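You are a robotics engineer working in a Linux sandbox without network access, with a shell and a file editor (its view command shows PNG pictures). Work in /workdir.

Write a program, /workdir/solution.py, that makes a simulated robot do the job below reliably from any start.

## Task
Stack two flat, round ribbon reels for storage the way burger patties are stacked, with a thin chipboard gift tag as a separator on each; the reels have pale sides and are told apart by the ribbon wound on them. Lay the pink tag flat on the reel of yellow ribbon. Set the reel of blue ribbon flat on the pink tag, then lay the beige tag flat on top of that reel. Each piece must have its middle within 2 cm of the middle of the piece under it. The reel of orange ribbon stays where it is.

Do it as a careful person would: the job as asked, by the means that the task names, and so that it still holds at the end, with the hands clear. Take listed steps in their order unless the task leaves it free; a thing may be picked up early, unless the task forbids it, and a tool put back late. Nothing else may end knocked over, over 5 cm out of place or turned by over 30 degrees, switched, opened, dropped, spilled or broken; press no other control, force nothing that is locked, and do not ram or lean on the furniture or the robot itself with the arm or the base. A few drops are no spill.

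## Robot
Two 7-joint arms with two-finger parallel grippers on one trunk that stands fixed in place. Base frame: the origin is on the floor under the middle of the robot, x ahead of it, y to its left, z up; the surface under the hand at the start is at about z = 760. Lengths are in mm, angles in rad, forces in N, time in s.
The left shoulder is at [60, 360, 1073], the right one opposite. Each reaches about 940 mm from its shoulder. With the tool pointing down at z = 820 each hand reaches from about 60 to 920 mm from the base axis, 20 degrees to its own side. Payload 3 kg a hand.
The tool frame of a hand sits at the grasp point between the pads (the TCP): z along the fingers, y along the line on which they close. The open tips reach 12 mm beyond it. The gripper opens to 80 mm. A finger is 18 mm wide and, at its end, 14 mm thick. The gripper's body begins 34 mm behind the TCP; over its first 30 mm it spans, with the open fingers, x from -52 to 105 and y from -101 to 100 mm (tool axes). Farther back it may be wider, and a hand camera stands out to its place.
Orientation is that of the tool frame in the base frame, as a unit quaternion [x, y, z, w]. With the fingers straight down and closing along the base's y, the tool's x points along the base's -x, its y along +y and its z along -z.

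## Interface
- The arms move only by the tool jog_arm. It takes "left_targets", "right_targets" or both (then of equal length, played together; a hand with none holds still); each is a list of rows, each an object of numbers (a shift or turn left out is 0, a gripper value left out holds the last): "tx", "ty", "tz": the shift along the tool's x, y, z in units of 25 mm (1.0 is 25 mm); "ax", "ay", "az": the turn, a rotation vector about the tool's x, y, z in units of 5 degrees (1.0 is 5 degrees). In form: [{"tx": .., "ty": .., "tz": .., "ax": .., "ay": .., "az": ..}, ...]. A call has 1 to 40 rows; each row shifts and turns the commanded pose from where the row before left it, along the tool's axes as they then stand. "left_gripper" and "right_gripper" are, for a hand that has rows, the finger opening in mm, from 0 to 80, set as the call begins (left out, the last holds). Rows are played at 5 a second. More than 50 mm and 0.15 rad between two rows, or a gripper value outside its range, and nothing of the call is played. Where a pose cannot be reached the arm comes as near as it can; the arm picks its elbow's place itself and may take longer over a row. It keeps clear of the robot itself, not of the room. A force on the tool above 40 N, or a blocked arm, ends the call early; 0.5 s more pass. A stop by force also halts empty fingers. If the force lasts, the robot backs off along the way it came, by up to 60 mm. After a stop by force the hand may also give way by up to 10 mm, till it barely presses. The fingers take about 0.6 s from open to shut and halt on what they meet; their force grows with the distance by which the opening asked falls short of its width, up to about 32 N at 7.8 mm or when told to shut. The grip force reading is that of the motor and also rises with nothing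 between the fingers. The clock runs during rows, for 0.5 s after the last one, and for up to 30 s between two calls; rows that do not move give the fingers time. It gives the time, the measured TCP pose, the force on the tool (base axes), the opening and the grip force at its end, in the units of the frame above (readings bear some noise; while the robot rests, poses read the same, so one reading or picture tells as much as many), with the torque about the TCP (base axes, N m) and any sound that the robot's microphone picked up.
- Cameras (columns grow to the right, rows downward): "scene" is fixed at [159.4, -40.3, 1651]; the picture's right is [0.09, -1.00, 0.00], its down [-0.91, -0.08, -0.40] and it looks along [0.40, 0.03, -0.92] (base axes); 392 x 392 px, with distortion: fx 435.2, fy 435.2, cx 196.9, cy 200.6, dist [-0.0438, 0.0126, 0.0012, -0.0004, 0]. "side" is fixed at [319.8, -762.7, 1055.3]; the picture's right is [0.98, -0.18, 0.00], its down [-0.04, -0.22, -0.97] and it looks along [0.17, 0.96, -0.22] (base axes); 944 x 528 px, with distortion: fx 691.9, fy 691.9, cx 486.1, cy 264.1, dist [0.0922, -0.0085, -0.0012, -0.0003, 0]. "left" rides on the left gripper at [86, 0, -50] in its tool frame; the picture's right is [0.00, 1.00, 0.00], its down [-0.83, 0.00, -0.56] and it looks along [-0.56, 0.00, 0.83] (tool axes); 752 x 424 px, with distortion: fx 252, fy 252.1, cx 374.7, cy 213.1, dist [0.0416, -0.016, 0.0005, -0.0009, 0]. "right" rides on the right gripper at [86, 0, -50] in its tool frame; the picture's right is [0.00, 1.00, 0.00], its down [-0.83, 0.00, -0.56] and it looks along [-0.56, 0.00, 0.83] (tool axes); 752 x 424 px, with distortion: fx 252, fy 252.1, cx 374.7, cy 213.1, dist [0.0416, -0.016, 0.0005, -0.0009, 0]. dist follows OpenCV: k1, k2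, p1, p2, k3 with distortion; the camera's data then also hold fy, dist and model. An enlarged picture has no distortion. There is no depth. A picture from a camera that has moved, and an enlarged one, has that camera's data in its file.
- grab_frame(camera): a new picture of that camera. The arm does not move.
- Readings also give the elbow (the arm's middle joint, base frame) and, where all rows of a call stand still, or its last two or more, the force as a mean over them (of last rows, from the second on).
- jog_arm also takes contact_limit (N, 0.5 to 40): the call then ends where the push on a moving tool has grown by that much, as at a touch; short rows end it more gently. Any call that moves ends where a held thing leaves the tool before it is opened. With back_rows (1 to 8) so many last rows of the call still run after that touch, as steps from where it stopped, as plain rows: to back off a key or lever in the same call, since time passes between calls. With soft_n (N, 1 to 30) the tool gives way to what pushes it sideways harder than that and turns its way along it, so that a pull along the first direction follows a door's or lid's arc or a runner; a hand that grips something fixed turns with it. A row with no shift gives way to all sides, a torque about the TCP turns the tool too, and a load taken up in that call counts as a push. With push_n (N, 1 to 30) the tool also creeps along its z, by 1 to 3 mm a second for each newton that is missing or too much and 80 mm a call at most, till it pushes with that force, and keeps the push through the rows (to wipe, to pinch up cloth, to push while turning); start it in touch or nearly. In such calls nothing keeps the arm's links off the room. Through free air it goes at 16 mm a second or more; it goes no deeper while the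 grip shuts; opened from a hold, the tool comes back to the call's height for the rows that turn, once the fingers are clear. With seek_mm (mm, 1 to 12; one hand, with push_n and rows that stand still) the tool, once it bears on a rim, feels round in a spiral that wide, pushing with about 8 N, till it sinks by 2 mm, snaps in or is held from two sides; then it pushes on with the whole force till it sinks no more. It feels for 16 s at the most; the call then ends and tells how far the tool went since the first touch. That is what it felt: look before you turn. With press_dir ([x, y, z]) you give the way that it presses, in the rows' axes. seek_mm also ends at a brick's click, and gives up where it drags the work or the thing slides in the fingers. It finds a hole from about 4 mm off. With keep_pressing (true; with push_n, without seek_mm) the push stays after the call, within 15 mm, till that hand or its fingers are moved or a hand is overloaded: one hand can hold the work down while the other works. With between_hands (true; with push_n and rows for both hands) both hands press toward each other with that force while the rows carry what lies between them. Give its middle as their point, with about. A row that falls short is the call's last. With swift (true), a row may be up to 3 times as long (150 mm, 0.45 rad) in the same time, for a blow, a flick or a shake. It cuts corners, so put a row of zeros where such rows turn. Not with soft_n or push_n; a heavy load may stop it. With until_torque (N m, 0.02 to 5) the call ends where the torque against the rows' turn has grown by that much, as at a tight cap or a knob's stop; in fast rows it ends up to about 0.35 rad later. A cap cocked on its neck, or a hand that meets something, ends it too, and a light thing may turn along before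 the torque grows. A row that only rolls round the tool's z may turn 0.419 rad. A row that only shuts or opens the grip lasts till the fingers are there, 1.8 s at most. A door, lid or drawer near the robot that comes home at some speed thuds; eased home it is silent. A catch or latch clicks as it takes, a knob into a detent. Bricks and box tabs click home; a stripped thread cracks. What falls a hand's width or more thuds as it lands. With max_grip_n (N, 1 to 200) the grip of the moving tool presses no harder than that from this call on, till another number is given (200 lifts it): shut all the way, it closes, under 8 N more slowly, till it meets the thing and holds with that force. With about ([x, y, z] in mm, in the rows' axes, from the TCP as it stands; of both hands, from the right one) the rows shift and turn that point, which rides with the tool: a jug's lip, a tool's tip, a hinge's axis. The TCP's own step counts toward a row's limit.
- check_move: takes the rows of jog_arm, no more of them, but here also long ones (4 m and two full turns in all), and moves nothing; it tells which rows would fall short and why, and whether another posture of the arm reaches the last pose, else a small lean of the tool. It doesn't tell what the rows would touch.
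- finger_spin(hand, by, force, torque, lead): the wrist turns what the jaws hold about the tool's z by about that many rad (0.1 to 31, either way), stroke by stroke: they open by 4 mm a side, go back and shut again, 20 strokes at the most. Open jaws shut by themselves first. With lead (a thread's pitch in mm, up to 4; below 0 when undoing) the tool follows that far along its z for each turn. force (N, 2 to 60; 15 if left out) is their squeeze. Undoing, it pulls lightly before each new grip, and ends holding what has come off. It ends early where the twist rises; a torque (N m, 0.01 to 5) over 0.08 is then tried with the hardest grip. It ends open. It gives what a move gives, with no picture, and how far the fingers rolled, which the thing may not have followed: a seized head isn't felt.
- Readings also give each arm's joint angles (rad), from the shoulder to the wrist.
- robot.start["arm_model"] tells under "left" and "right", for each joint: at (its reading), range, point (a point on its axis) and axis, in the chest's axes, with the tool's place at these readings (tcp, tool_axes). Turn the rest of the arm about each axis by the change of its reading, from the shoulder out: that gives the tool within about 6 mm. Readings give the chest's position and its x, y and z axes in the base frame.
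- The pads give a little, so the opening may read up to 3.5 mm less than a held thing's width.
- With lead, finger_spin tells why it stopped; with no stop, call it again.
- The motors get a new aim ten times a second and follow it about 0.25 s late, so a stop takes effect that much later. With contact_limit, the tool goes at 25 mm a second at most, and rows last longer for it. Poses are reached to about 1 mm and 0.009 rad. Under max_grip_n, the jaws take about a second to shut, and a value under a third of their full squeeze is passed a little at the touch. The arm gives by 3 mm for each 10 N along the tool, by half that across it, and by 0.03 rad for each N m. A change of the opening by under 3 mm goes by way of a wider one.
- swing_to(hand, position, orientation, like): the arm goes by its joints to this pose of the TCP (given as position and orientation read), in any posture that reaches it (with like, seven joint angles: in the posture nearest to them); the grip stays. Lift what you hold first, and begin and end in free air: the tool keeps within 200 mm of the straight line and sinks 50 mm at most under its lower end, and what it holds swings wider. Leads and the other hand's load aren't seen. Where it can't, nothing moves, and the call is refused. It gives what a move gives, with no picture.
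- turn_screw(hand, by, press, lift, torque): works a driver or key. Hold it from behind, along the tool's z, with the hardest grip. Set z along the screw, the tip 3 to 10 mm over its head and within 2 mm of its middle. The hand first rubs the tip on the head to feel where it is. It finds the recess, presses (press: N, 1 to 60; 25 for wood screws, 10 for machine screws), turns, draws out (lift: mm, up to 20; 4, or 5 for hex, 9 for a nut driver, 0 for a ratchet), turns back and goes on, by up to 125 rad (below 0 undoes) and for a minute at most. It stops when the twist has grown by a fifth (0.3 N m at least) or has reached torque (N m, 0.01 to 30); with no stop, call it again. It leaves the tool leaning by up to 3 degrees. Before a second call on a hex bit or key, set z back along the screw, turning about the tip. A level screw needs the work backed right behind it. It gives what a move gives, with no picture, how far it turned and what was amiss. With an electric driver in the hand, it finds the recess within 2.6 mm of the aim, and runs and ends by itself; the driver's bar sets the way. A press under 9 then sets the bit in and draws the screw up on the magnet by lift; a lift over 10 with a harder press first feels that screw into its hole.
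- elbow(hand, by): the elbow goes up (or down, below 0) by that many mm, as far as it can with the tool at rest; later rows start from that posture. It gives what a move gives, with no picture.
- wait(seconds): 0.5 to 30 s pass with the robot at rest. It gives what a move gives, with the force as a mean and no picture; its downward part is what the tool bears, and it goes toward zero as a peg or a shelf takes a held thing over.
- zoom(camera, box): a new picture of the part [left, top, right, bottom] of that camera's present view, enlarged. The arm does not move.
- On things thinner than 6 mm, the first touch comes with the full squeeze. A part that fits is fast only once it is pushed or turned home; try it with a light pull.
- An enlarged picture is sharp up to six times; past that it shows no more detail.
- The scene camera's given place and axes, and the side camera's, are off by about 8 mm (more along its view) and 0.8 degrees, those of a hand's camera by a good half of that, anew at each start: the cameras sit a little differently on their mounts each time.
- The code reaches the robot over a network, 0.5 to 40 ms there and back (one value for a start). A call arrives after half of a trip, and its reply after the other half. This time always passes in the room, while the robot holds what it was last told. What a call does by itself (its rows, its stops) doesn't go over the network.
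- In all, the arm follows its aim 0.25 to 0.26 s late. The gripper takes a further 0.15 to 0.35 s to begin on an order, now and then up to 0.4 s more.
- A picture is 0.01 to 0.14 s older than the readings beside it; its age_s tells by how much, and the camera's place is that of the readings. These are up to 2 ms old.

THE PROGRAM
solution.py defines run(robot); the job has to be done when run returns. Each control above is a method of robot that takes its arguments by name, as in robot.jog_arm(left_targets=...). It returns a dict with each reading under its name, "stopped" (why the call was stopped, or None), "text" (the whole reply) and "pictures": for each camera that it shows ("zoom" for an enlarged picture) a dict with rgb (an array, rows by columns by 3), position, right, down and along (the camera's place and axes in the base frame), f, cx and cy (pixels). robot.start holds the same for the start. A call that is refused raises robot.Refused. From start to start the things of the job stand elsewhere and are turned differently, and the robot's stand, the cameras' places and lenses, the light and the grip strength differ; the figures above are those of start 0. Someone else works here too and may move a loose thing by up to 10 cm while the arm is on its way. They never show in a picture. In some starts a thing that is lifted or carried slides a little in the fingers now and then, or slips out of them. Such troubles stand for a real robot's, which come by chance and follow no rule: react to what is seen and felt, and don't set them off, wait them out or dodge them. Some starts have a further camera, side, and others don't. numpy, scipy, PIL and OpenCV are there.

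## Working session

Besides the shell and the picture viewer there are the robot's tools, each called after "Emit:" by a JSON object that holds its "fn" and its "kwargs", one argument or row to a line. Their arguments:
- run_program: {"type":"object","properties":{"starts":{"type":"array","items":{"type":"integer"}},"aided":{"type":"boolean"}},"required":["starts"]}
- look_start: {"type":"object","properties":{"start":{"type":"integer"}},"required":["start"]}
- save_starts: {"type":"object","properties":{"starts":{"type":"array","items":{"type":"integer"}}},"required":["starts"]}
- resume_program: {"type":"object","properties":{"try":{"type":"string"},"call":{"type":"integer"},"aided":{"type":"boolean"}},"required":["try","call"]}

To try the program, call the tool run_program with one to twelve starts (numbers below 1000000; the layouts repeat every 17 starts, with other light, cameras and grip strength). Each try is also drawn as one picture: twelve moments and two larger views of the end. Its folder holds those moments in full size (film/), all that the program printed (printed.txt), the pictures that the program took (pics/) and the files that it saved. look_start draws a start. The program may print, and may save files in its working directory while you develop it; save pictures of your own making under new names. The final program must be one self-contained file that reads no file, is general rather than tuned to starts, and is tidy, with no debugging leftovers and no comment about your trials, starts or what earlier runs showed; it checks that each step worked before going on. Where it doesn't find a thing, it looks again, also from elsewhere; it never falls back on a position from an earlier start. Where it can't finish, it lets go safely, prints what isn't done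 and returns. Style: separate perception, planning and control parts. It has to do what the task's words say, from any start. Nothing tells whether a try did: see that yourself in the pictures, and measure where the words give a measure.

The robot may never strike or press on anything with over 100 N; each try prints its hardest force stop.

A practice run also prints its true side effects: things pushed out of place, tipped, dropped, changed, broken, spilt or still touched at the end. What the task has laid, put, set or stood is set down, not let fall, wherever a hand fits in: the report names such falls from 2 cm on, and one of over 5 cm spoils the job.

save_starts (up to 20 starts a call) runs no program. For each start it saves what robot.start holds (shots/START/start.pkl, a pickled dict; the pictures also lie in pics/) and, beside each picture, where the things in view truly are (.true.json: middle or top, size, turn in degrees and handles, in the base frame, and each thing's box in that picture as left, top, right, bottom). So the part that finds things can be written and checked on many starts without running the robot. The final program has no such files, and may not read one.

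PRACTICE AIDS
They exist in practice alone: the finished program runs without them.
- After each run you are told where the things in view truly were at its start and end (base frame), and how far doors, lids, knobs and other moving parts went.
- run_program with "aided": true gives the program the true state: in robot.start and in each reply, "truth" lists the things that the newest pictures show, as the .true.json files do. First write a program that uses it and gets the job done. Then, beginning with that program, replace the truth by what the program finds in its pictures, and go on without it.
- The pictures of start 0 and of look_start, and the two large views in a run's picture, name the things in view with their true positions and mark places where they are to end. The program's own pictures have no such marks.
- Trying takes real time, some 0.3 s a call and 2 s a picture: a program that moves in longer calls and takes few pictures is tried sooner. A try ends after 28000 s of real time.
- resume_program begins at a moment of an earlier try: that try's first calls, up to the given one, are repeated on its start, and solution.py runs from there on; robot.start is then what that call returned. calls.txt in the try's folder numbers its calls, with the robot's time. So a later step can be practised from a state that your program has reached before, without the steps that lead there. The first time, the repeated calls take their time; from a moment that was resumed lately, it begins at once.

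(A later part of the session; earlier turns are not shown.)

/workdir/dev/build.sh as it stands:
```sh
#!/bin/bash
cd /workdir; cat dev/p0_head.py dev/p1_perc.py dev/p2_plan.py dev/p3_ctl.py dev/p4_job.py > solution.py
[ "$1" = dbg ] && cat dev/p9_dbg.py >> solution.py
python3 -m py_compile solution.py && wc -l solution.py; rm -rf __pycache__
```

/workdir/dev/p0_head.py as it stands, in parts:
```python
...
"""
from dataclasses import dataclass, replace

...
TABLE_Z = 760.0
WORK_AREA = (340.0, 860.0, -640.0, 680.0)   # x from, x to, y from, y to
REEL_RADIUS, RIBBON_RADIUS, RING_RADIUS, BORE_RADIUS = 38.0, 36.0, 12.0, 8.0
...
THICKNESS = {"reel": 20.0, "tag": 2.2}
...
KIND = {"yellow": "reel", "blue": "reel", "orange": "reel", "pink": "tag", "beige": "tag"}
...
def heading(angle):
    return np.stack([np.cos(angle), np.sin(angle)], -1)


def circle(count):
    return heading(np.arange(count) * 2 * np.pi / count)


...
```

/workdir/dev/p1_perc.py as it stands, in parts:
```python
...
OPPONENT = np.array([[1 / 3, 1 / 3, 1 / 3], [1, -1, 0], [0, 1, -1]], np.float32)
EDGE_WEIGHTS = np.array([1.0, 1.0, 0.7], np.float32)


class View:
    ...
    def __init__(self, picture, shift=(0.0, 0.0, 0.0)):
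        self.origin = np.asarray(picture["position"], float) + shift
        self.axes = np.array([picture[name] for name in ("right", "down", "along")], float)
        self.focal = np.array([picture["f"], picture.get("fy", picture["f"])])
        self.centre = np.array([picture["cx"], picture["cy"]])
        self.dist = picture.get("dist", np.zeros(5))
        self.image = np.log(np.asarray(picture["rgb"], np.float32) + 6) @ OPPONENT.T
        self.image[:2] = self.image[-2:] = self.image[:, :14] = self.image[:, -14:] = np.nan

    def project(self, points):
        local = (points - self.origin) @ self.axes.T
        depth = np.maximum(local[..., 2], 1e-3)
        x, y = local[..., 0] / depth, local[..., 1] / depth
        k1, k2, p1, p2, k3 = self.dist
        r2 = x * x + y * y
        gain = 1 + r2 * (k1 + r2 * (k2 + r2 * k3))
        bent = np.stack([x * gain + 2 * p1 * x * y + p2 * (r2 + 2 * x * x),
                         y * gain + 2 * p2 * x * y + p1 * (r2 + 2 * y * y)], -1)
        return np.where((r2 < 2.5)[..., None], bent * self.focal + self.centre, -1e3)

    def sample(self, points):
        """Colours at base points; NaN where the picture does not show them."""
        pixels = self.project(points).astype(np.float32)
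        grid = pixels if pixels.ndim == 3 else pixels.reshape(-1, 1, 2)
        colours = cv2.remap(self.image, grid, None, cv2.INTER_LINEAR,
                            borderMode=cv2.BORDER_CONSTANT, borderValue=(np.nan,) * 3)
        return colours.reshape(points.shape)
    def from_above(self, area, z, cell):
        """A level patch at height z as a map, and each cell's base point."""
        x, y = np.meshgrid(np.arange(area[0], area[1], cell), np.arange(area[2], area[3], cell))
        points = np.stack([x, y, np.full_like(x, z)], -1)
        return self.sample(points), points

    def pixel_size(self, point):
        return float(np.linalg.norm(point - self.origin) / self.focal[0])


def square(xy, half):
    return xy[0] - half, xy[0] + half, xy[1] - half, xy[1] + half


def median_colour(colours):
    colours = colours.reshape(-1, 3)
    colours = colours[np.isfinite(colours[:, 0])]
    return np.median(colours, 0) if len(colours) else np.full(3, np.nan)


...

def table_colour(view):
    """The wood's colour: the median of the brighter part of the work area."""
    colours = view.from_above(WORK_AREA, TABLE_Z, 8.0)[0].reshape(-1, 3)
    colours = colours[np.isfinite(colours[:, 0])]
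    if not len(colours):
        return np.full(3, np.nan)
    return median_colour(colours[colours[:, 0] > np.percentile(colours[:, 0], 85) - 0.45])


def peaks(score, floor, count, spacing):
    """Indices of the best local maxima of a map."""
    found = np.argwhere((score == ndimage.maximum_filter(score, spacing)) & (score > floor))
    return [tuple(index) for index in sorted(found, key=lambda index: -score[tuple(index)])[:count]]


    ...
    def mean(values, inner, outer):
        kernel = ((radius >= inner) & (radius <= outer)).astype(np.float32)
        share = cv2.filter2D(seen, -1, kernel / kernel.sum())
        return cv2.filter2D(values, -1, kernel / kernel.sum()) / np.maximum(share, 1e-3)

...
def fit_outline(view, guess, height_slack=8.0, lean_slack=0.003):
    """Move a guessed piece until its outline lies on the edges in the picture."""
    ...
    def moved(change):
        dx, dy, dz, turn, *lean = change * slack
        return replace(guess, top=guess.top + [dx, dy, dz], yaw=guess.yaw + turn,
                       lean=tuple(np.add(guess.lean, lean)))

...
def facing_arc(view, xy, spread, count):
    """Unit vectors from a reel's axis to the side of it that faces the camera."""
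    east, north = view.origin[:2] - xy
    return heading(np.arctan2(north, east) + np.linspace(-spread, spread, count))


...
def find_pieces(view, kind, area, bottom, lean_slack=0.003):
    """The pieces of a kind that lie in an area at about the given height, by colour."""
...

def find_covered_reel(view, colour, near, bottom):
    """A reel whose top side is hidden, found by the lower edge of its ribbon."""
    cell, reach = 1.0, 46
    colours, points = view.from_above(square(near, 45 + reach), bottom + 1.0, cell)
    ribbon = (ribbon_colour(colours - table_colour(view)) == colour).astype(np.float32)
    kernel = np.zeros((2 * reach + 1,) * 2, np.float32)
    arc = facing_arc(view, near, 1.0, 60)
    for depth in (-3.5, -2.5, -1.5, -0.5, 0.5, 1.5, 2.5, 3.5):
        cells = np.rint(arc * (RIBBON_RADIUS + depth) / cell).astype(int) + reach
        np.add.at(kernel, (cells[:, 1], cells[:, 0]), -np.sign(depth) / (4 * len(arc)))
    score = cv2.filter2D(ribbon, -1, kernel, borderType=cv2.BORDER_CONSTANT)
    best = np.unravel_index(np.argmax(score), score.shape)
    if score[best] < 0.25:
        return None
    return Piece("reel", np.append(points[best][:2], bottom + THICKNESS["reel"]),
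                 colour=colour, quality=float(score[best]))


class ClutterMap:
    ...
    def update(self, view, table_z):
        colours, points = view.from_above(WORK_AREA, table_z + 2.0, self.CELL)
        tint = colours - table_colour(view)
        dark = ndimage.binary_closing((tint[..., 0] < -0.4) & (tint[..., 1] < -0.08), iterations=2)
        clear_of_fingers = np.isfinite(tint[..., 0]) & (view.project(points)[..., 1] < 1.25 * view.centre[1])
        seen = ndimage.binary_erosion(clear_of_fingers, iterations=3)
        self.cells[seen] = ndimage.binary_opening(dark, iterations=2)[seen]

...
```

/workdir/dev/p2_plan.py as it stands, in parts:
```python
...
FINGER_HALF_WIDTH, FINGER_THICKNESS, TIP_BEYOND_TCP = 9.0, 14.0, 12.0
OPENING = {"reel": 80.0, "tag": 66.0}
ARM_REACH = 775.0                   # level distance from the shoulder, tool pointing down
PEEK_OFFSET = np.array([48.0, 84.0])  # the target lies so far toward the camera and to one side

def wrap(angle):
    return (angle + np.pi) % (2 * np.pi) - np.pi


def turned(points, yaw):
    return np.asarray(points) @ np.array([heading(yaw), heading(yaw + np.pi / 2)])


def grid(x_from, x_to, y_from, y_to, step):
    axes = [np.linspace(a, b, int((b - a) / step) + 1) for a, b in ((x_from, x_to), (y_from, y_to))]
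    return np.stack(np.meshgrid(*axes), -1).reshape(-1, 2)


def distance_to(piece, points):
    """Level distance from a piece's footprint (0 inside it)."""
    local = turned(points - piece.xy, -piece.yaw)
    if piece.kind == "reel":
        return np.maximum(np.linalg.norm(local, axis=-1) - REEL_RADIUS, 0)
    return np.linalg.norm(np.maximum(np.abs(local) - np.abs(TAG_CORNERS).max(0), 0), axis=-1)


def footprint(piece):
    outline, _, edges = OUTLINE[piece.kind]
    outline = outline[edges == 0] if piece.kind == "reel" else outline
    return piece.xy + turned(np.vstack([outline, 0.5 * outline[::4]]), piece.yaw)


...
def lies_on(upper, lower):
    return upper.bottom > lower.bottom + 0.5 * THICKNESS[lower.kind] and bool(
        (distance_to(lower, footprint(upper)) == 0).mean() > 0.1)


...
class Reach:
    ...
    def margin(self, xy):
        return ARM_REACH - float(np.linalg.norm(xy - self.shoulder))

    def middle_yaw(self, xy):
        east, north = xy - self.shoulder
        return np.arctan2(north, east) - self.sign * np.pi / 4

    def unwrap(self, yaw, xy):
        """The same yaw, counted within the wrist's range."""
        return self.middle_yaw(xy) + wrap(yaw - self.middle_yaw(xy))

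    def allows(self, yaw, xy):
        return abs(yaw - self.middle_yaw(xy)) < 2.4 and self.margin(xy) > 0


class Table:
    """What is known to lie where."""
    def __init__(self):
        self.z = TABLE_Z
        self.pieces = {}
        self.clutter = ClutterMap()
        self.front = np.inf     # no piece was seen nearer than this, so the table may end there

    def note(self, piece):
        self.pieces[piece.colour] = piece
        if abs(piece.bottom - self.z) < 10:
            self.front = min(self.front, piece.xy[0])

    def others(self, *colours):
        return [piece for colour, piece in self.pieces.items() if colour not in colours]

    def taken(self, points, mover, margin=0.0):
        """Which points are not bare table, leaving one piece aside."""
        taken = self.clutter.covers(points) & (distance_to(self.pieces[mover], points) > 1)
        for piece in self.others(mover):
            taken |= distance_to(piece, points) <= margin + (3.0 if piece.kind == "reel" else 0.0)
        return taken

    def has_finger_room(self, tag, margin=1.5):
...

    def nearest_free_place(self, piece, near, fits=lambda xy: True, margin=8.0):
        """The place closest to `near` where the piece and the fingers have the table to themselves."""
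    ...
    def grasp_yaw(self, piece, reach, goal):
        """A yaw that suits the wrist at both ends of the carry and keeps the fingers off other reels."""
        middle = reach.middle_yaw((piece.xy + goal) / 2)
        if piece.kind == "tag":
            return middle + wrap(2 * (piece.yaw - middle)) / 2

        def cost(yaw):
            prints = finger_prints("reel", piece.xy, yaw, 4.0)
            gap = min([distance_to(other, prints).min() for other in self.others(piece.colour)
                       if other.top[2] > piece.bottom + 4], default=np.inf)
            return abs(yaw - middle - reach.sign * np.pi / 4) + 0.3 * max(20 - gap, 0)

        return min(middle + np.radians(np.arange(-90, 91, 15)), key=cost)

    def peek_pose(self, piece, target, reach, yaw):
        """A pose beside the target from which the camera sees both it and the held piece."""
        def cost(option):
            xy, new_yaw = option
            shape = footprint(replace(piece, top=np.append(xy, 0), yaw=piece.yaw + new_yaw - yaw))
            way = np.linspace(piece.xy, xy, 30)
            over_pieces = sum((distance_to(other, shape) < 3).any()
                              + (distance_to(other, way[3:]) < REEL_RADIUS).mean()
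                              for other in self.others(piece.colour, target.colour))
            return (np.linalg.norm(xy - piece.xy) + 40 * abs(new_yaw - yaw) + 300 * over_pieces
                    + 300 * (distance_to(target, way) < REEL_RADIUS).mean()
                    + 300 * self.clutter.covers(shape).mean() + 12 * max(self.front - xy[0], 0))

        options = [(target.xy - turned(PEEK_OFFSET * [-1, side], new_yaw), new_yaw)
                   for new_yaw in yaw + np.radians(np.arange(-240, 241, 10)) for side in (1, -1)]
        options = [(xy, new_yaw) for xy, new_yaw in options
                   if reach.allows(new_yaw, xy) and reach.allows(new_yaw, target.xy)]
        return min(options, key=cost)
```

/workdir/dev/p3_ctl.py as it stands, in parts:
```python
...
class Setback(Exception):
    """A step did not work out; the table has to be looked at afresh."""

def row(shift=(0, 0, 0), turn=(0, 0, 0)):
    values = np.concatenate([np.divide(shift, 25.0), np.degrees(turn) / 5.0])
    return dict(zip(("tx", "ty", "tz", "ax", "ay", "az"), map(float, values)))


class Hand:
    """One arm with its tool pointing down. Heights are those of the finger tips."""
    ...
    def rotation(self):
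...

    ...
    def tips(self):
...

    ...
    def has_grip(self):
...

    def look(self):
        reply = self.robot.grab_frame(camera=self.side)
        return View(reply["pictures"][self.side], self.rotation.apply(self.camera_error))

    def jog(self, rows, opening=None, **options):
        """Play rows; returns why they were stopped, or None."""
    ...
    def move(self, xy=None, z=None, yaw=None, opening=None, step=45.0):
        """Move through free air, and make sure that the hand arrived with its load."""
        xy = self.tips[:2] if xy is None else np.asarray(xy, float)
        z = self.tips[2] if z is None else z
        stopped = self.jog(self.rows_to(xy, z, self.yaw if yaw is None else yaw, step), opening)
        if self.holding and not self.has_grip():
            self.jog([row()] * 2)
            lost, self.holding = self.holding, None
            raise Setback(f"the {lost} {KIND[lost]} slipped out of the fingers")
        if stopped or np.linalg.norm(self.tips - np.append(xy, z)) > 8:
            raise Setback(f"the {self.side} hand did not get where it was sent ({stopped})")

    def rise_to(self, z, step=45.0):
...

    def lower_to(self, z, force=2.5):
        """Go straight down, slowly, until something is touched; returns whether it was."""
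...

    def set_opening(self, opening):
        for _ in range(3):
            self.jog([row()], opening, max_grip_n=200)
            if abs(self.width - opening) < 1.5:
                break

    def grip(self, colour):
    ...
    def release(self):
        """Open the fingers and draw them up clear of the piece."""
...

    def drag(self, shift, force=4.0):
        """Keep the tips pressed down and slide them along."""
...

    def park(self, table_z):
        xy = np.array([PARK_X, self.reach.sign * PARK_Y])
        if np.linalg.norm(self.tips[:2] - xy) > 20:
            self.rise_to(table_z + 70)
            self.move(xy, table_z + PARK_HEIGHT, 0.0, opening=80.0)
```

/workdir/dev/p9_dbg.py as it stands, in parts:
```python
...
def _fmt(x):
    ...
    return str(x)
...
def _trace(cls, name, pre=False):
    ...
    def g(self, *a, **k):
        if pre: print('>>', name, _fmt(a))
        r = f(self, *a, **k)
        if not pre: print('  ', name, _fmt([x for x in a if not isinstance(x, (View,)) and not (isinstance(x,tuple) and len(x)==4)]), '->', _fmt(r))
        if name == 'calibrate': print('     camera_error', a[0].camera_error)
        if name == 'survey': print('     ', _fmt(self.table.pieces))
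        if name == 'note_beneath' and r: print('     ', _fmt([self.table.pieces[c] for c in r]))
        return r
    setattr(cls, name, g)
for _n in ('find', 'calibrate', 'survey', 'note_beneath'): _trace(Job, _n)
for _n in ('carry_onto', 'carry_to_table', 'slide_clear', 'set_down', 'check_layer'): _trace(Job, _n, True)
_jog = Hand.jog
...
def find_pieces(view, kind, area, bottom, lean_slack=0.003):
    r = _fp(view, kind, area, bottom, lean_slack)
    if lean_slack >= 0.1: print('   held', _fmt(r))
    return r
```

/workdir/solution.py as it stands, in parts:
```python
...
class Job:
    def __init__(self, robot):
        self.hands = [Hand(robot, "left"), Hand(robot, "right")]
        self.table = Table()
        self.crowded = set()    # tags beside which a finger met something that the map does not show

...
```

View /workdir/runs/005_start16/film.png

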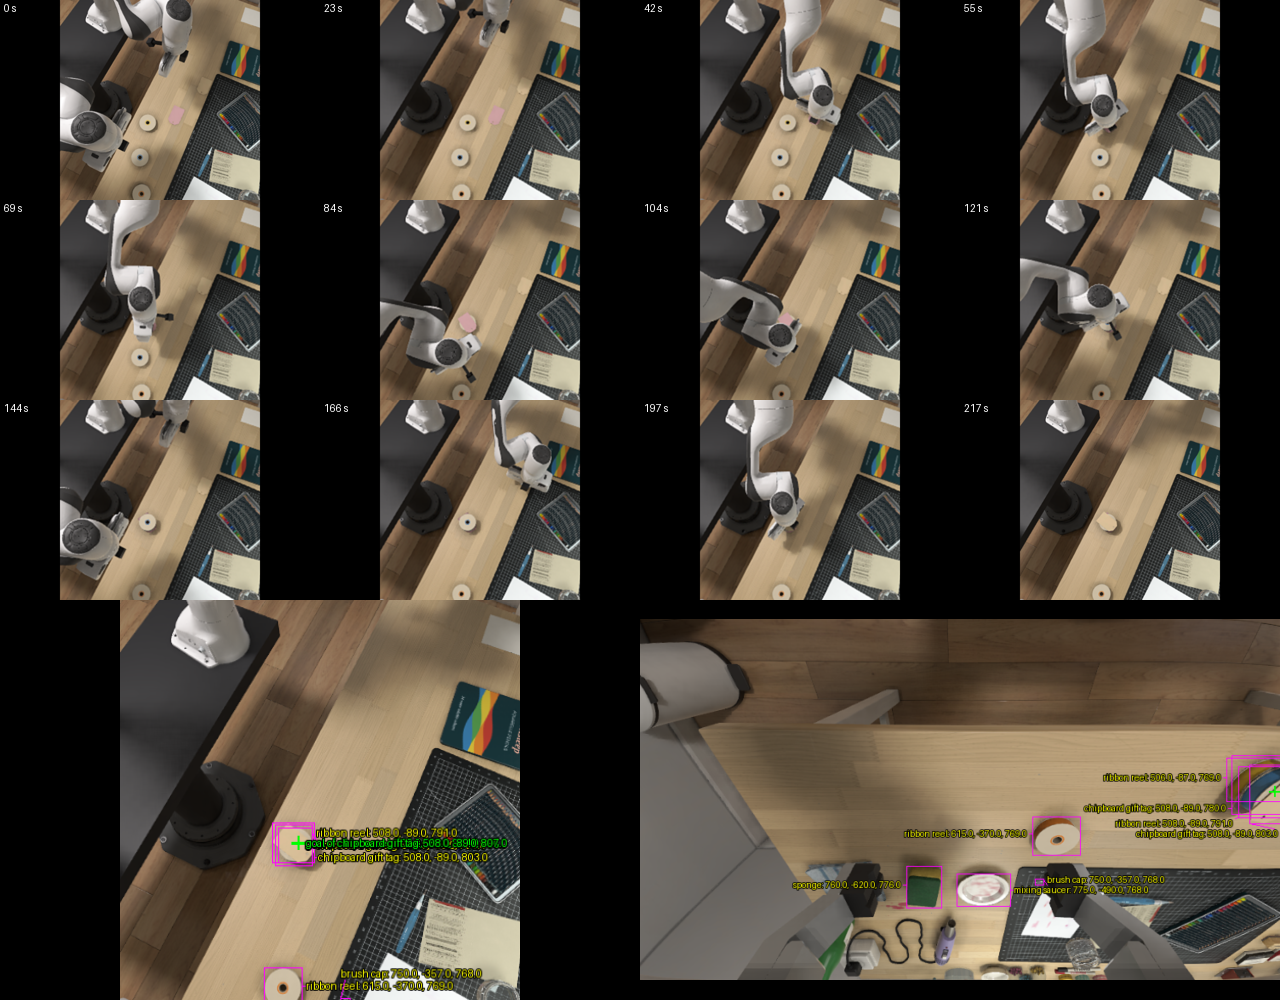

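```bash
cd /workdir; python3 - <<'E'
s=open('dev/p0_head.py').read()
s=s.replace("from dataclasses import","import copy\nfrom dataclasses import")
s=s.replace('''def circle(count):''','''def bearing(vector):
    return float(np.arctan2(vector[1], vector[0]))


def circle(count):''')
open('dev/p0_head.py','w').write(s)

s=open('dev/p1_perc.py').read()
s=s.replace('''= np.nan

    def project''','''= np.nan
        self.wood = self.wood_colour()

    def wood_colour(self):
        """The table's colour: the median of the brighter part of the work area."""
        colours = self.from_above(WORK_AREA, TABLE_Z, 6.0)[0].reshape(-1, 3)
        colours = colours[np.isfinite(colours[:, 0])]
        if len(colours):
            colours = colours[colours[:, 0] > np.percentile(colours[:, 0], 85) - 0.45]
        return median_colour(colours)

    def levelled(self, pivot, slope):
        """The same picture in a frame in which a sloping plane through `pivot` is level."""
        view = copy.copy(self)
        view.origin = pivot + slope.inv().apply(self.origin - pivot)
        view.axes = self.axes @ slope.as_matrix()
        return view

    def project''')
a=s.index('def table_colour(view):'); b=s.index('def peaks(')
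s=s[:a]+s[b:]
s=s.replace('table_colour(view)','view.wood')
s=s.replace('''    east, north = view.origin[:2] - xy
    return heading(np.arctan2(north, east) + np.linspace(-spread, spread, count))''','''    return heading(bearing(view.origin[:2] - xy) + np.linspace(-spread, spread, count))''')
s=s.replace('''def find_covered_reel(''','''def best_of(pieces):
    """The best match among finds that are made one by one; a sure one ends the search."""
    best = None
    for piece in pieces:
        if piece and (best is None or piece.quality > best.quality):
            best = piece
        if best and best.quality > SURE:
            break
    return best


def find_leaning(view, colour, near, support):
    """A piece near a given place that slopes from the rim of a reel down to the table."""
    def attempt(direction, angle):
        pivot = support.top + [*(REEL_RADIUS * heading(direction)), 0]
        lean = angle * heading(direction + np.pi / 2)
        slope = Rotation.from_rotvec([*lean, 0])
        area = square(pivot[:2] + 25 * heading(direction), 100)
        piece = find_pieces(view.levelled(pivot, slope), KIND[colour], area, pivot[2], 0.12).get(colour)
        return piece and replace(piece, top=pivot + slope.apply(piece.top - pivot), lean=tuple(lean + piece.lean))

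    return best_of(attempt(bearing(near - support.xy) + aside, angle)
                   for aside in np.radians([0, -25, 25, -50, 50]) for angle in np.radians([24, 14, 36, 50]))


def is_still_there(view, piece):
    again = fit_outline(view, piece)
    return bool(again and again.quality > 0.62 and np.linalg.norm(again.xy - piece.xy) < 2.5)


def find_covered_reel(''')
s=s.replace('''EDGE_WEIGHTS = np.array([1.0, 1.0, 0.7], np.float32)
''','''EDGE_WEIGHTS = np.array([1.0, 1.0, 0.7], np.float32)
SURE = 0.85     # share of an outline that has to lie on edges for a find to be beyond doubt
''')
open('dev/p1_perc.py','w').write(s)

s=open('dev/p2_plan.py').read()
s=s.replace('''        east, north = xy - self.shoulder
        return np.arctan2(north, east) - self.sign * np.pi / 4
''','''        return bearing(xy - self.shoulder) - self.sign * np.pi / 4
''')
s=s.replace('''    def allows(self, yaw, xy):
        return abs(yaw - self.middle_yaw(xy)) < 2.4 and self.margin(xy) > 0
''','''    def either_way(self, yaw, xy):
        """Of a yaw and its opposite, the one that suits the wrist better."""
        return self.middle_yaw(xy) + wrap(2 * (yaw - self.middle_yaw(xy))) / 2

    def allows(self, yaw, xy):
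        return abs(yaw - self.middle_yaw(xy)) < WRIST_RANGE and self.margin(xy) > 0
''')
s=s.replace('''PEEK_OFFSET =''','''WRIST_RANGE = 2.4                   # to either side of the middle yaw
PEEK_OFFSET =''')
s=s.replace('''OPENING = {''','''FINGER_FLARE = 0.28                 # a finger thickens by so much for each mm above its tip
OPENING = {''')
s=s.replace('''        self.front = np.inf     # no piece was seen nearer than this, so the table may end there

    def note(self, piece):
        self.pieces[piece.colour] = piece
        if abs(piece.bottom - self.z) < 10:
            self.front = min(self.front, piece.xy[0])
''','''        self.unseen = set(KIND)     # pieces whose noted place is not confirmed
        self.front = None           # x of the nearest piece at the outset; the table may end there

    def note(self, piece):
        self.pieces[piece.colour] = piece
        self.unseen.discard(piece.colour)

    def levels(self, kind):
        """The heights at which the underside of a piece can rest."""
        reel, tag = THICKNESS["reel"], THICKNESS["tag"]
        return self.z + np.array([0, reel + tag] if kind == "reel" else [0, reel, 2 * reel + tag])

    def level_of(self, piece):
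        levels = self.levels(piece.kind)
        return levels[np.argmin(np.abs(levels - piece.bottom))]

    def reels_near(self, xy, colour):
        reels = [piece for piece in self.others(colour)
                 if piece.kind == "reel" and np.linalg.norm(piece.xy - xy) < 140]
        return sorted(reels, key=lambda reel: np.linalg.norm(reel.xy - xy))

    def highest_top(self, start, end, colour):
        """The top of whatever a piece would pass on a straight way."""
        way = np.linspace(start, end, 30)
        return max([self.z] + [other.top[2] for other in self.others(colour) if distance_to(other, way).min() < 70])
''')
s=s.replace('''margin + (3.0 if piece.kind == "reel" else 0.0)''','''margin + FINGER_FLARE * max(piece.top[2] - self.z, 0)''')
s=s.replace('''        middle = reach.middle_yaw((piece.xy + goal) / 2)
        if piece.kind == "tag":
            return middle + wrap(2 * (piece.yaw - middle)) / 2
''','''        if piece.kind == "tag":
            return reach.either_way(piece.yaw, (piece.xy + goal) / 2)
        middle = reach.middle_yaw((piece.xy + goal) / 2)
''')
s=s.replace('''    def peek_pose(''','''    def slide_goal(self, tag, reach, least):
        """Where to slide a tag so that both fingers fit beside it, without pushing other things."""
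        def touching(xy):
            return self.taken(footprint(tag) + xy - tag.xy, tag.colour).sum()

        def fits(xy):
            return (reach.margin(xy) > 0 and np.linalg.norm(xy - tag.xy) > least
                    and all(touching(between) <= at_first for between in np.linspace(tag.xy, xy, 5)))

        at_first = touching(tag.xy)
        return self.nearest_free_place(tag, tag.xy, fits)

    def sweep_line(self, piece, support, reach):
        """A stroke past the side of a stack that pushes a leaning piece off it, and the yaw for it."""
        outward = bearing(piece.xy - support.xy)
        middle = support.xy + max(np.linalg.norm(piece.xy - support.xy) + 5, 66) * heading(outward)

        def cost(line):
            landing = line[0] + grid(-20, 20, -20, 20, 5.0)
            run_out = footprint(piece) - piece.xy + middle + 2 * (line[1] - middle)
            return (self.taken(landing, piece.colour).mean() + self.taken(run_out, piece.colour).mean()
                    + 0.03 * max(self.front - run_out[:, 0].mean(), 0)
                    + sum(reach.margin(xy) < 0 for xy in line))

        start, end = min(((middle - 78 * along, middle + 42 * along)
                          for along in heading(outward + np.array([1, -1]) * np.pi / 2)), key=cost)
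        yaw = reach.unwrap(outward + np.pi, middle)     # the camera on the side away from the stack
        return start, end, yaw if reach.allows(yaw, middle) else reach.either_way(yaw, middle)

    def peek_pose(''')
s=s.replace('''        return min(options, key=cost)
''','''        return min(options, key=cost, default=None)
''')
open('dev/p2_plan.py','w').write(s)

s=open('dev/p3_ctl.py').read()
s=s.replace('''def row(shift''','''class Slip(Setback):
    """A piece left the fingers at the given place."""

    def __init__(self, colour, tips):
        super().__init__(f"the {colour} {KIND[colour]} slipped out of the fingers")
        self.colour, self.tips = colour, tips


def row(shift''')
s=s.replace('''    def look(self):''','''    def check_grip(self):
        if self.holding and not self.has_grip():
            colour, self.holding = self.holding, None
            self.set_opening(OPENING[KIND[colour]])
            raise Slip(colour, self.tips)

    def look(self):''')
s=s.replace('''        if self.holding and not self.has_grip():
            self.jog([row()] * 2)
            lost, self.holding = self.holding, None
            raise Setback(f"the {lost} {KIND[lost]} slipped out of the fingers")
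''','''        self.check_grip()
''')
s=s.replace('''    def set_opening(self, opening):''','''    def ease_off(self):
        """Lift the tips just off what they touch, so that they do not scrape over it."""
        self.jog([row((0, 0, -1.2))])

    def set_opening(self, opening):''')
s=s.replace('''    def park(self''','''    def sweep(self, xy):
        """Push along, level and gently, and draw the fingers up."""
        shift = self.rotation.inv().apply([*(xy - self.tips[:2]), 0])
        count = int(np.ceil(np.linalg.norm(shift) / 5.0))
        self.jog([row(shift / count)] * count, contact_limit=5.0)
        self.jog([row(-8 * shift / np.linalg.norm(shift))] + [row((0, 0, -10))] * 7)

    def park(self''')
open('dev/p3_ctl.py','w').write(s)
E
cat > dev/p4_job.py <<'E'

# ------------------------------------------------------------------ the job

STEPS = (("pink", "yellow"), ("blue", "pink"), ("beige", "blue"))
CENTRED = 10.0          # the task allows 20 mm; the rest is left for errors of measurement
FLAT = np.radians(7)
LOOK_HEIGHT = 62.0      # finger tips above the piece that is looked at
TRAVEL_HEIGHT = 75.0    # finger tips above the table when an empty hand goes elsewhere
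REEL_GRIP_HEIGHT = 3.5  # finger tips above the underside of a reel that they hold
CLEARANCE = {"reel": 18.0, "tag": 7.0}      # under a carried piece; a reel can sag in the fingers
MAX_ROUNDS, MAX_VAIN_SURVEYS = 30, 3
SURVEY_POSES = (        # x, distance to the arm's own side, height above the table, yaw toward the middle
    (470, 250, 230, 0.0), (600, 120, 170, 0.0), (600, 400, 170, 0.0),
    (440, 90, 170, 0.0), (440, 400, 170, 0.0), (580, 250, 230, 1.5))


class Job:
    def __init__(self, robot):
        self.refused = robot.Refused
        self.hands = [Hand(robot, "left"), Hand(robot, "right")]
        self.table = Table()
        self.crowded = set()    # tags that the fingers missed, though the map showed room for them

    def use(self, hand):
        for other in self.hands:
            if other is not hand:
                other.park(self.table.z)

    def best_hand(self, *places):
        return max(self.hands, key=lambda hand: min(hand.reach.margin(xy) for xy in places))

    # ---- finding things

    def find(self, view, known, half, lean_slack=0.003):
        """Look for a piece around its noted place, first at its noted height."""
        levels = sorted(self.table.levels(known.kind), key=lambda level: abs(level - known.bottom))
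        return best_of(find_pieces(view, known.kind, square(known.xy, half), level, lean_slack).get(known.colour)
                       for level in levels)

    def note_beneath(self, view, piece):
        """Find the layers under a piece that lies raised; returns their colours."""
        table, seen = self.table, []
        before, pink = table.pieces.get("yellow"), table.pieces.get("pink")
        for colour, bottom in zip(("yellow", "blue"), table.levels("reel")):
            if colour != piece.colour and bottom + THICKNESS["reel"] < piece.bottom + 10:
                reel = find_covered_reel(view, colour, piece.xy, bottom)
                if reel:
                    table.note(reel)
                    seen.append(colour)
        if "yellow" in seen and piece.colour != "pink" and before and pink and lies_on(pink, before) \
                and lies_on(piece, pink):
            table.note(replace(pink, top=pink.top + table.pieces["yellow"].top - before.top))
            seen.append("pink")
        return seen

    def take_in(self, views):
        """Note the pieces that some overviews show, trying the raised levels only while one is missing."""
        table, merits = self.table, {}
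        reel_levels, tag_levels = table.levels("reel"), table.levels("tag")
        for kind, level in (("reel", reel_levels[0]), ("tag", tag_levels[0]), ("reel", reel_levels[1]),
                            ("tag", tag_levels[1]), ("tag", tag_levels[2])):
            for view in views:
                for colour, piece in find_pieces(view, kind, WORK_AREA, level).items():
                    merit = piece.quality - 0.1 * view.pixel_size(piece.top)
                    if merit > merits.get(colour, -1) and (colour in merits or colour in table.unseen):
                        merits[colour] = merit
                        table.note(piece)
            for colour in merits:
                for view in sorted(views, key=lambda view: view.pixel_size(table.pieces[colour].top)):
                    if self.note_beneath(view, table.pieces[colour]):
                        break
            if not table.unseen:
                break

    def missing(self):
        """The pieces that the next step needs and that have not been seen."""
        return [colour for step in self.open_steps()[:1] for colour in step if colour in self.table.unseen]

    def search_near(self, colour):
        """Look closely, from three sides, where a piece was last known to be."""
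        xy = self.table.pieces[colour].xy
        hand = self.best_hand(xy)
        for turn in (0.0, 2.0, -2.0):
            try:
                self.inspect(hand, colour, hand.reach.middle_yaw(xy) + turn)
                return
            except Setback:
                continue

    def survey(self):
        """Look over the table from above, and from more places while a needed piece is missing."""
        table = self.table
        table.unseen = set(KIND)
        for index, (x, y, height, yaw) in enumerate(SURVEY_POSES):
            views = []
            for hand in self.hands:
                hand.rise_to(table.z + TRAVEL_HEIGHT)
            for hand in sorted(self.hands, key=lambda hand: hand.reach.sign * hand.tips[1]):
                if y < 200:
                    self.use(hand)
                hand.move((x, hand.reach.sign * y), table.z + height, -hand.reach.sign * yaw, opening=80.0)
                views.append(hand.look())
                table.clutter.update(views[-1], table.z)
            self.take_in(views)
            if index == 0:
                for colour in set(self.missing()) & set(table.pieces):
                    self.search_near(colour)
            if not self.missing():
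                table.front = table.front or min(piece.xy[0] for piece in table.pieces.values())
                return True
        print("Not found: " + ", ".join(f"the {colour} {KIND[colour]}" for colour in self.missing()) + ".")
        return False

    def inspect(self, hand, colour, yaw):
        """Look at a piece from right above it, following it if it has been moved."""
        table = self.table
        self.use(hand)
        for _ in range(4):
            known = table.pieces[colour]
            if hand.reach.margin(known.xy) < -10:
                raise Setback(f"the {colour} {known.kind} is out of the {hand.side} hand's reach")
            hand.rise_to(table.z + LOOK_HEIGHT)
            hand.move(known.xy, max(known.top[2], table.z) + LOOK_HEIGHT, yaw, opening=OPENING[known.kind])
            view = hand.look()
            piece = self.find(view, known, 170, lean_slack=0.05)
            for support in table.reels_near(known.xy, colour):
                if piece is None or piece.quality < 0.78:
                    piece = best_of([piece, find_leaning(view, colour, known.xy, support)])
            if piece is None:
                raise Setback(f"the {colour} {known.kind} is not where it was last seen")
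            table.note(piece)
            table.clutter.update(view, table.z)
            if np.linalg.norm(piece.top - known.top) < 16 or piece.tilt > 2 * FLAT:
                return piece
        raise Setback(f"the {colour} {KIND[colour]} does not keep still")

    def calibrate(self, hand, piece):
        """Find the camera's mounting error: it turns with the hand, while the piece does not."""
        yaw = hand.yaw
        way = 1 if yaw < hand.reach.middle_yaw(piece.xy) else -1
        equations, places, heights = [], [], []
        for turn in (0.0, 1.1, 2.2):
            if turn:
                piece = self.inspect(hand, piece.colour, yaw + way * turn)
            equations.append(np.hstack([np.eye(2), -hand.rotation.as_matrix()[:2, :2]]))
            places.append(piece.xy)
            heights.append(piece.bottom - self.table.level_of(piece))
        equations, places = np.vstack(equations), np.concatenate(places)
        solution = np.linalg.lstsq(equations, places, rcond=None)[0]
        if np.abs(equations @ solution - places).max() < 1.0 and np.linalg.norm(solution[2:]) < 20:
            hand.camera_error += [*solution[2:], np.mean(heights)]
            hand.calibrated_on.add(piece.kind)
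            self.table.note(replace(piece, top=np.append(solution[:2], piece.top[2] - np.mean(heights))))

    def check_layer(self, hand, colour, base):
        """Look at the piece just laid from above, and at what it lies on from aside."""
        piece = self.inspect(hand, colour, hand.yaw)
        for yaw in [hand.yaw, *(hand.reach.middle_yaw(piece.xy) + np.array([0.0, 1.4, -1.4]))]:
            xy = piece.xy - 80 * heading(yaw)
            if hand.reach.allows(yaw, xy):
                hand.move(xy, yaw=yaw)
                if {base, "yellow"} <= set(self.note_beneath(hand.look(), piece)):
                    return
        raise Setback(f"could not see what the {colour} {KIND[colour]} lies on")

    # ---- making a piece fit to be grasped

    def push_flat(self, hand, piece):
        """Push a leaning piece sideways until it slides off its support."""
        table = self.table
        supports = table.reels_near(piece.xy, piece.colour)
        if not supports:
            return
        start, end, yaw = table.sweep_line(piece, supports[0], hand.reach)
        hand.move(start, yaw=yaw, opening=0.0)
        hand.lower_to(table.z - 5)
        hand.ease_off()
        hand.sweep(end)
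        table.note(replace(piece, top=np.append(end + 0.3 * (end - start), table.z + THICKNESS[piece.kind])))
        raise Setback(f"the {piece.colour} {piece.kind} was leaning and has been pushed aside")

    def slide_clear(self, hand, tag):
        """Press on a tag and draw it to where both fingers fit beside it."""
        table = self.table
        place = table.slide_goal(tag, hand.reach, least=25.0 if tag.colour in self.crowded else 5.0)
        if place is None:
            raise Setback(f"there is no room to take hold of the {tag.colour} tag")
        self.crowded.discard(tag.colour)
        yaw = hand.yaw
        for reel in table.reels_near(tag.xy, tag.colour)[:1]:       # the fingers' narrow side toward it
            yaw = hand.reach.either_way(bearing(reel.xy - tag.xy), tag.xy)
        hand.move(tag.xy, yaw=yaw)
        hand.set_opening(8.0)
        hand.move(z=tag.top[2] + 24)
        if hand.lower_to(tag.top[2] - 8) and hand.tips[2] < tag.top[2] + 8:
            hand.drag(1.2 * (place - tag.xy))
            table.note(replace(tag, top=np.append(place, tag.top[2])))

    def line_up(self, hand, piece):
        """Bring the open fingers to just above a piece, centred on it."""
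        yaw = hand.yaw + (wrap(2 * (piece.yaw - hand.yaw)) / 2 if piece.kind == "tag" else 0.0)
        for _ in range(4):
            hand.move(piece.xy, self.table.level_of(piece) + THICKNESS["reel"] + 6, yaw)
            if piece.kind == "tag" or abs(turned(hand.tips[:2] - piece.xy, -yaw)[1]) < 0.7:
                break

    def approach(self, hand, colour, goal):
        """Leave the hand just above a piece that lies flat and free, and was there a moment ago."""
        table, doubted = self.table, None
        for _ in range(10):
            piece = self.inspect(hand, colour, table.grasp_yaw(table.pieces[colour], hand.reach, goal))
            if piece.tilt > FLAT:
                self.push_flat(hand, piece)
            if piece.kind not in hand.calibrated_on:
                self.calibrate(hand, piece)
            elif piece.kind == "tag" and table.level_of(piece) == table.z \
                    and (colour in self.crowded or not table.has_finger_room(piece)):
                self.slide_clear(hand, piece)
            elif piece.kind == "tag" or abs(table.grasp_yaw(piece, hand.reach, goal) - hand.yaw) < 0.3 or doubted:
                self.line_up(hand, piece)
                if is_still_there(hand.look(), piece) or (doubted and np.linalg.norm(doubted.xy - piece.xy) < 2):
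                    return piece
                doubted = piece
        raise Setback(f"found no way to take hold of the {colour} {KIND[colour]}")

    # ---- carrying

    def pick(self, hand, colour, goal):
        """Take hold of a piece; returns it as it lay and the tips' height above its underside."""
        table = self.table
        piece = self.approach(hand, colour, goal)
        level = table.level_of(piece)
        if piece.kind == "reel":
            if hand.lower_to(level + REEL_GRIP_HEIGHT) and hand.tips[2] > level + REEL_GRIP_HEIGHT + 4:
                hand.calibrated_on.discard("reel")
                raise Setback(f"a finger was stopped on its way down beside the {colour} reel")
            hand.grip(colour)
        elif level > table.z:       # on a reel, where there may be nothing under the tips
            if hand.lower_to(level + 0.4):
                hand.jog([row((0, 0, -0.6))])
            hand.grip(colour)
        else:
            self.crowded.add(colour)
            if not hand.lower_to(level - 10) or hand.tips[2] > level + 10:
                raise Setback(f"the fingers did not come down on the table beside the {colour} tag")
            hand.grip(colour)
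            self.crowded.discard(colour)
            level = hand.tips[2]
            if not self.table_felt:
                table.z, self.table_felt = level, True
        return piece, hand.tips[2] - level

    def set_down(self, hand, xy, level, grip_height):
        """Lower the held piece until it rests at about the given level, and let go."""
        colour = hand.holding
        hand.move(xy, step=35.0)
        touched = hand.lower_to(level + grip_height - 6)
        hand.check_grip()
        if not touched:
            raise Setback(f"the {colour} {KIND[colour]} met nothing to rest on")
        if KIND[colour] == "tag":
            hand.ease_off()
        hand.release()

    def carry_to_table(self, hand, colour, xy):
        table = self.table
        piece, grip_height = self.pick(hand, colour, xy)
        under = max(table.highest_top(piece.xy, xy, colour), table.z + 5)
        hand.rise_to(under + CLEARANCE[piece.kind] + grip_height, step=12.0)
        self.set_down(hand, xy, table.z, grip_height)
        table.note(replace(piece, top=np.append(xy, table.z + THICKNESS[piece.kind]), lean=(0.0, 0.0)))

    def carry_onto(self, hand, colour, base):
        """Take a piece, look once more at both from beside the target, and lay it on the middle."""
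        table = self.table
        piece, grip_height = self.pick(hand, colour, table.pieces[base].xy)
        target, grip_yaw = table.pieces[base], hand.yaw
        level = table.level_of(target) + THICKNESS[target.kind]
        pose = table.peek_pose(piece, target, hand.reach, grip_yaw)
        if pose is None:
            raise Setback(f"the {base} {target.kind} is out of the {hand.side} hand's reach")
        hand.rise_to(max(level, table.z + THICKNESS["reel"]) + CLEARANCE[piece.kind] + grip_height, step=12.0)
        hand.move(pose[0], yaw=pose[1])

        view = hand.look()
        held = find_pieces(view, piece.kind, square(hand.tips[:2], 110), hand.tips[2] - grip_height, 0.1).get(colour)
        target = self.find(view, target, 110)
        if target is None or hand.reach.margin(target.xy) < -5 or abs(target.top[2] - level) > 10:
            raise Setback(f"the {base} {KIND[base]} is not where it was last seen")
        table.note(target)
        offset = np.zeros(2)
        if held:    # it may have slid or tipped in the fingers
            offset = held.xy - hand.tips[:2]
            hanging = hand.tips[2] - held.bottom + np.sin(held.tilt) * REEL_RADIUS
            hand.rise_to(level + CLEARANCE[piece.kind] + hanging, step=12.0)
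        self.set_down(hand, target.xy - offset, level, grip_height)
        table.note(replace(piece, top=np.append(target.xy, level + THICKNESS[piece.kind]),
                           yaw=piece.yaw + hand.yaw - grip_yaw))
        self.check_layer(hand, colour, base)

    def put_back(self, hand):
        """Set what a hand still holds down on a free part of the table near where it came from."""
        table = self.table
        known = table.pieces[hand.holding]
        piece = replace(known, yaw=hand.yaw)
        place = table.nearest_free_place(piece, piece.xy, lambda xy: hand.reach.margin(xy) > 10, margin=5.0)
        place = piece.xy if place is None else place
        under = max(table.highest_top(hand.tips[:2], place, piece.colour), table.z + THICKNESS["reel"])
        hand.rise_to(under + CLEARANCE[piece.kind] + REEL_GRIP_HEIGHT, step=12.0)
        table.note(replace(piece, top=np.append(place, table.z + THICKNESS[piece.kind])))
        self.set_down(hand, place, table.z, 0.0)

    def empty_hands(self):
        for hand in self.hands:
            if hand.holding:
                self.attempt(self.put_back, hand)
            if hand.holding:    # it could not be taken back, so it is set down where it is
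                hand.lower_to(self.table.z - 6)
                hand.release()

    # ---- the order of work

    def is_done(self, colour, base):
        if {colour, base} & self.table.unseen:
            return False
        piece, under = self.table.pieces[colour], self.table.pieces[base]
        return np.linalg.norm(piece.xy - under.xy) < CENTRED and abs(piece.bottom - under.top[2]) < 9 \
            and piece.tilt < FLAT

    def open_steps(self):
        done = [self.is_done(*step) for step in STEPS] + [False]
        return STEPS[done.index(False):]

    def work_on(self, colour, base):
        """Do the next carry that brings a piece onto its base."""
        table = self.table
        piece, target = table.pieces[colour], table.pieces[base]
        in_the_way = [other for other in table.others(colour, base, "orange", *table.unseen)
                      if lies_on(other, piece) or lies_on(other, target)]
        hand = self.best_hand(piece.xy, target.xy)
        if in_the_way:
            piece = max(in_the_way, key=lambda other: other.top[2])
            near = piece.xy
        elif min(hand.reach.margin(piece.xy), hand.reach.margin(target.xy)) > 5:
            self.carry_onto(hand, colour, base)
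            return
        else:       # no arm reaches both, so the piece changes hands by way of the table
            near = np.array([table.front + 40, 0.0])
        place = table.nearest_free_place(
            piece, near, lambda xy: all(each.reach.margin(xy) > 25 for each in self.hands), margin=20.0)
        if place is None:
            raise Setback(f"there is no free place for the {piece.colour} {piece.kind}")
        self.carry_to_table(self.best_hand(piece.xy), piece.colour, place)

    def attempt(self, action, *arguments):
        """Run an action; returns its result (True if it has none), or False after a setback."""
        try:
            return action(*arguments) is not False
        except (Setback, self.refused) as setback:
            print(f"Setback: {setback}.")
            if isinstance(setback, Slip):
                known = self.table.pieces[setback.colour]
                self.table.pieces[setback.colour] = replace(
                    known, top=np.append(setback.tips[:2], self.table.z + THICKNESS[known.kind] + 10))
            self.table.unseen = set(KIND)
            return False

    def run(self):
        """Work until the stack stands; returns the steps that are not done."""
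        vain_surveys = 0
        for _ in range(MAX_ROUNDS):
            if self.missing():
                vain_surveys = 0 if self.attempt(self.survey) else vain_surveys + 1
            if not self.open_steps() or vain_surveys == MAX_VAIN_SURVEYS:
                break
            if not self.missing():
                self.attempt(self.work_on, *self.open_steps()[0])
                self.empty_hands()
        missing = self.open_steps()
        for hand in sorted(self.hands, key=lambda hand: -hand.reach.sign * hand.tips[1]):
            self.attempt(hand.park, self.table.z)
        return missing


def run(robot):
    missing = Job(robot).run()
    for colour, base in missing:
        print(f"Not done: the {colour} {KIND[colour]} is not seen lying centred on the {base} {KIND[base]}.")
    if not missing:
        print("Done: yellow reel, pink tag, blue reel and beige tag are stacked.")
E
python3 - <<'E'
s=open('dev/p4_job.py').read()
s=s.replace('''        self.crowded = set() ''','''        self.table_felt = False
        self.crowded = set() ''')
open('dev/p4_job.py','w').write(s)
s=open('dev/p9_dbg.py').read()
s=s.replace("('find', 'calibrate', 'survey', 'note_beneath')","('inspect', 'calibrate', 'survey', 'note_beneath')")
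s=s.replace("'set_down', 'check_layer')","'set_down', 'check_layer', 'push_flat', 'put_back', 'search_near')")
s=s.replace("if not pre: print(","if not pre and (r or name != 'note_beneath'): print(")
s=s.replace("if lean_slack >= 0.1: print('   held', _fmt(r))","if lean_slack == 0.1: print('   held', _fmt(r))\n    if lean_slack == 0.003 and area[1] - area[0] < 221: print('   target', bottom, _fmt(r))")
s+='''_ist = is_still_there
def is_still_there(view, piece):
    r = _ist(view, piece); print('   still_there', r, _fmt(fit_outline(view, piece))); return r
_fl = find_leaning
def find_leaning(*a):
    r = _fl(*a); print('   leaning', _fmt(r)); return r
'''
open('dev/p9_dbg.py','w').write(s)
E
cat > dev/summ.py <<'E'
import sys,re,glob
for d in sorted(sum([glob.glob(f'runs/{p}_start*') for p in sys.argv[1:]],[])):
    L=open(d+'/printed.txt').read().splitlines()
    print('==',d,open(d+'/calls.txt').read().splitlines()[-1])
    for l in L:
        if re.search(r'Setback|Not |Done|Error|Traceback|slide_clear|push_flat|put_back|search_near|carry_to_table|still_there False|leaning|held \{\}|limit',l): print('   ',l[:200])
E
dev/build.sh dbg
```

```text
1192 solution.py
```

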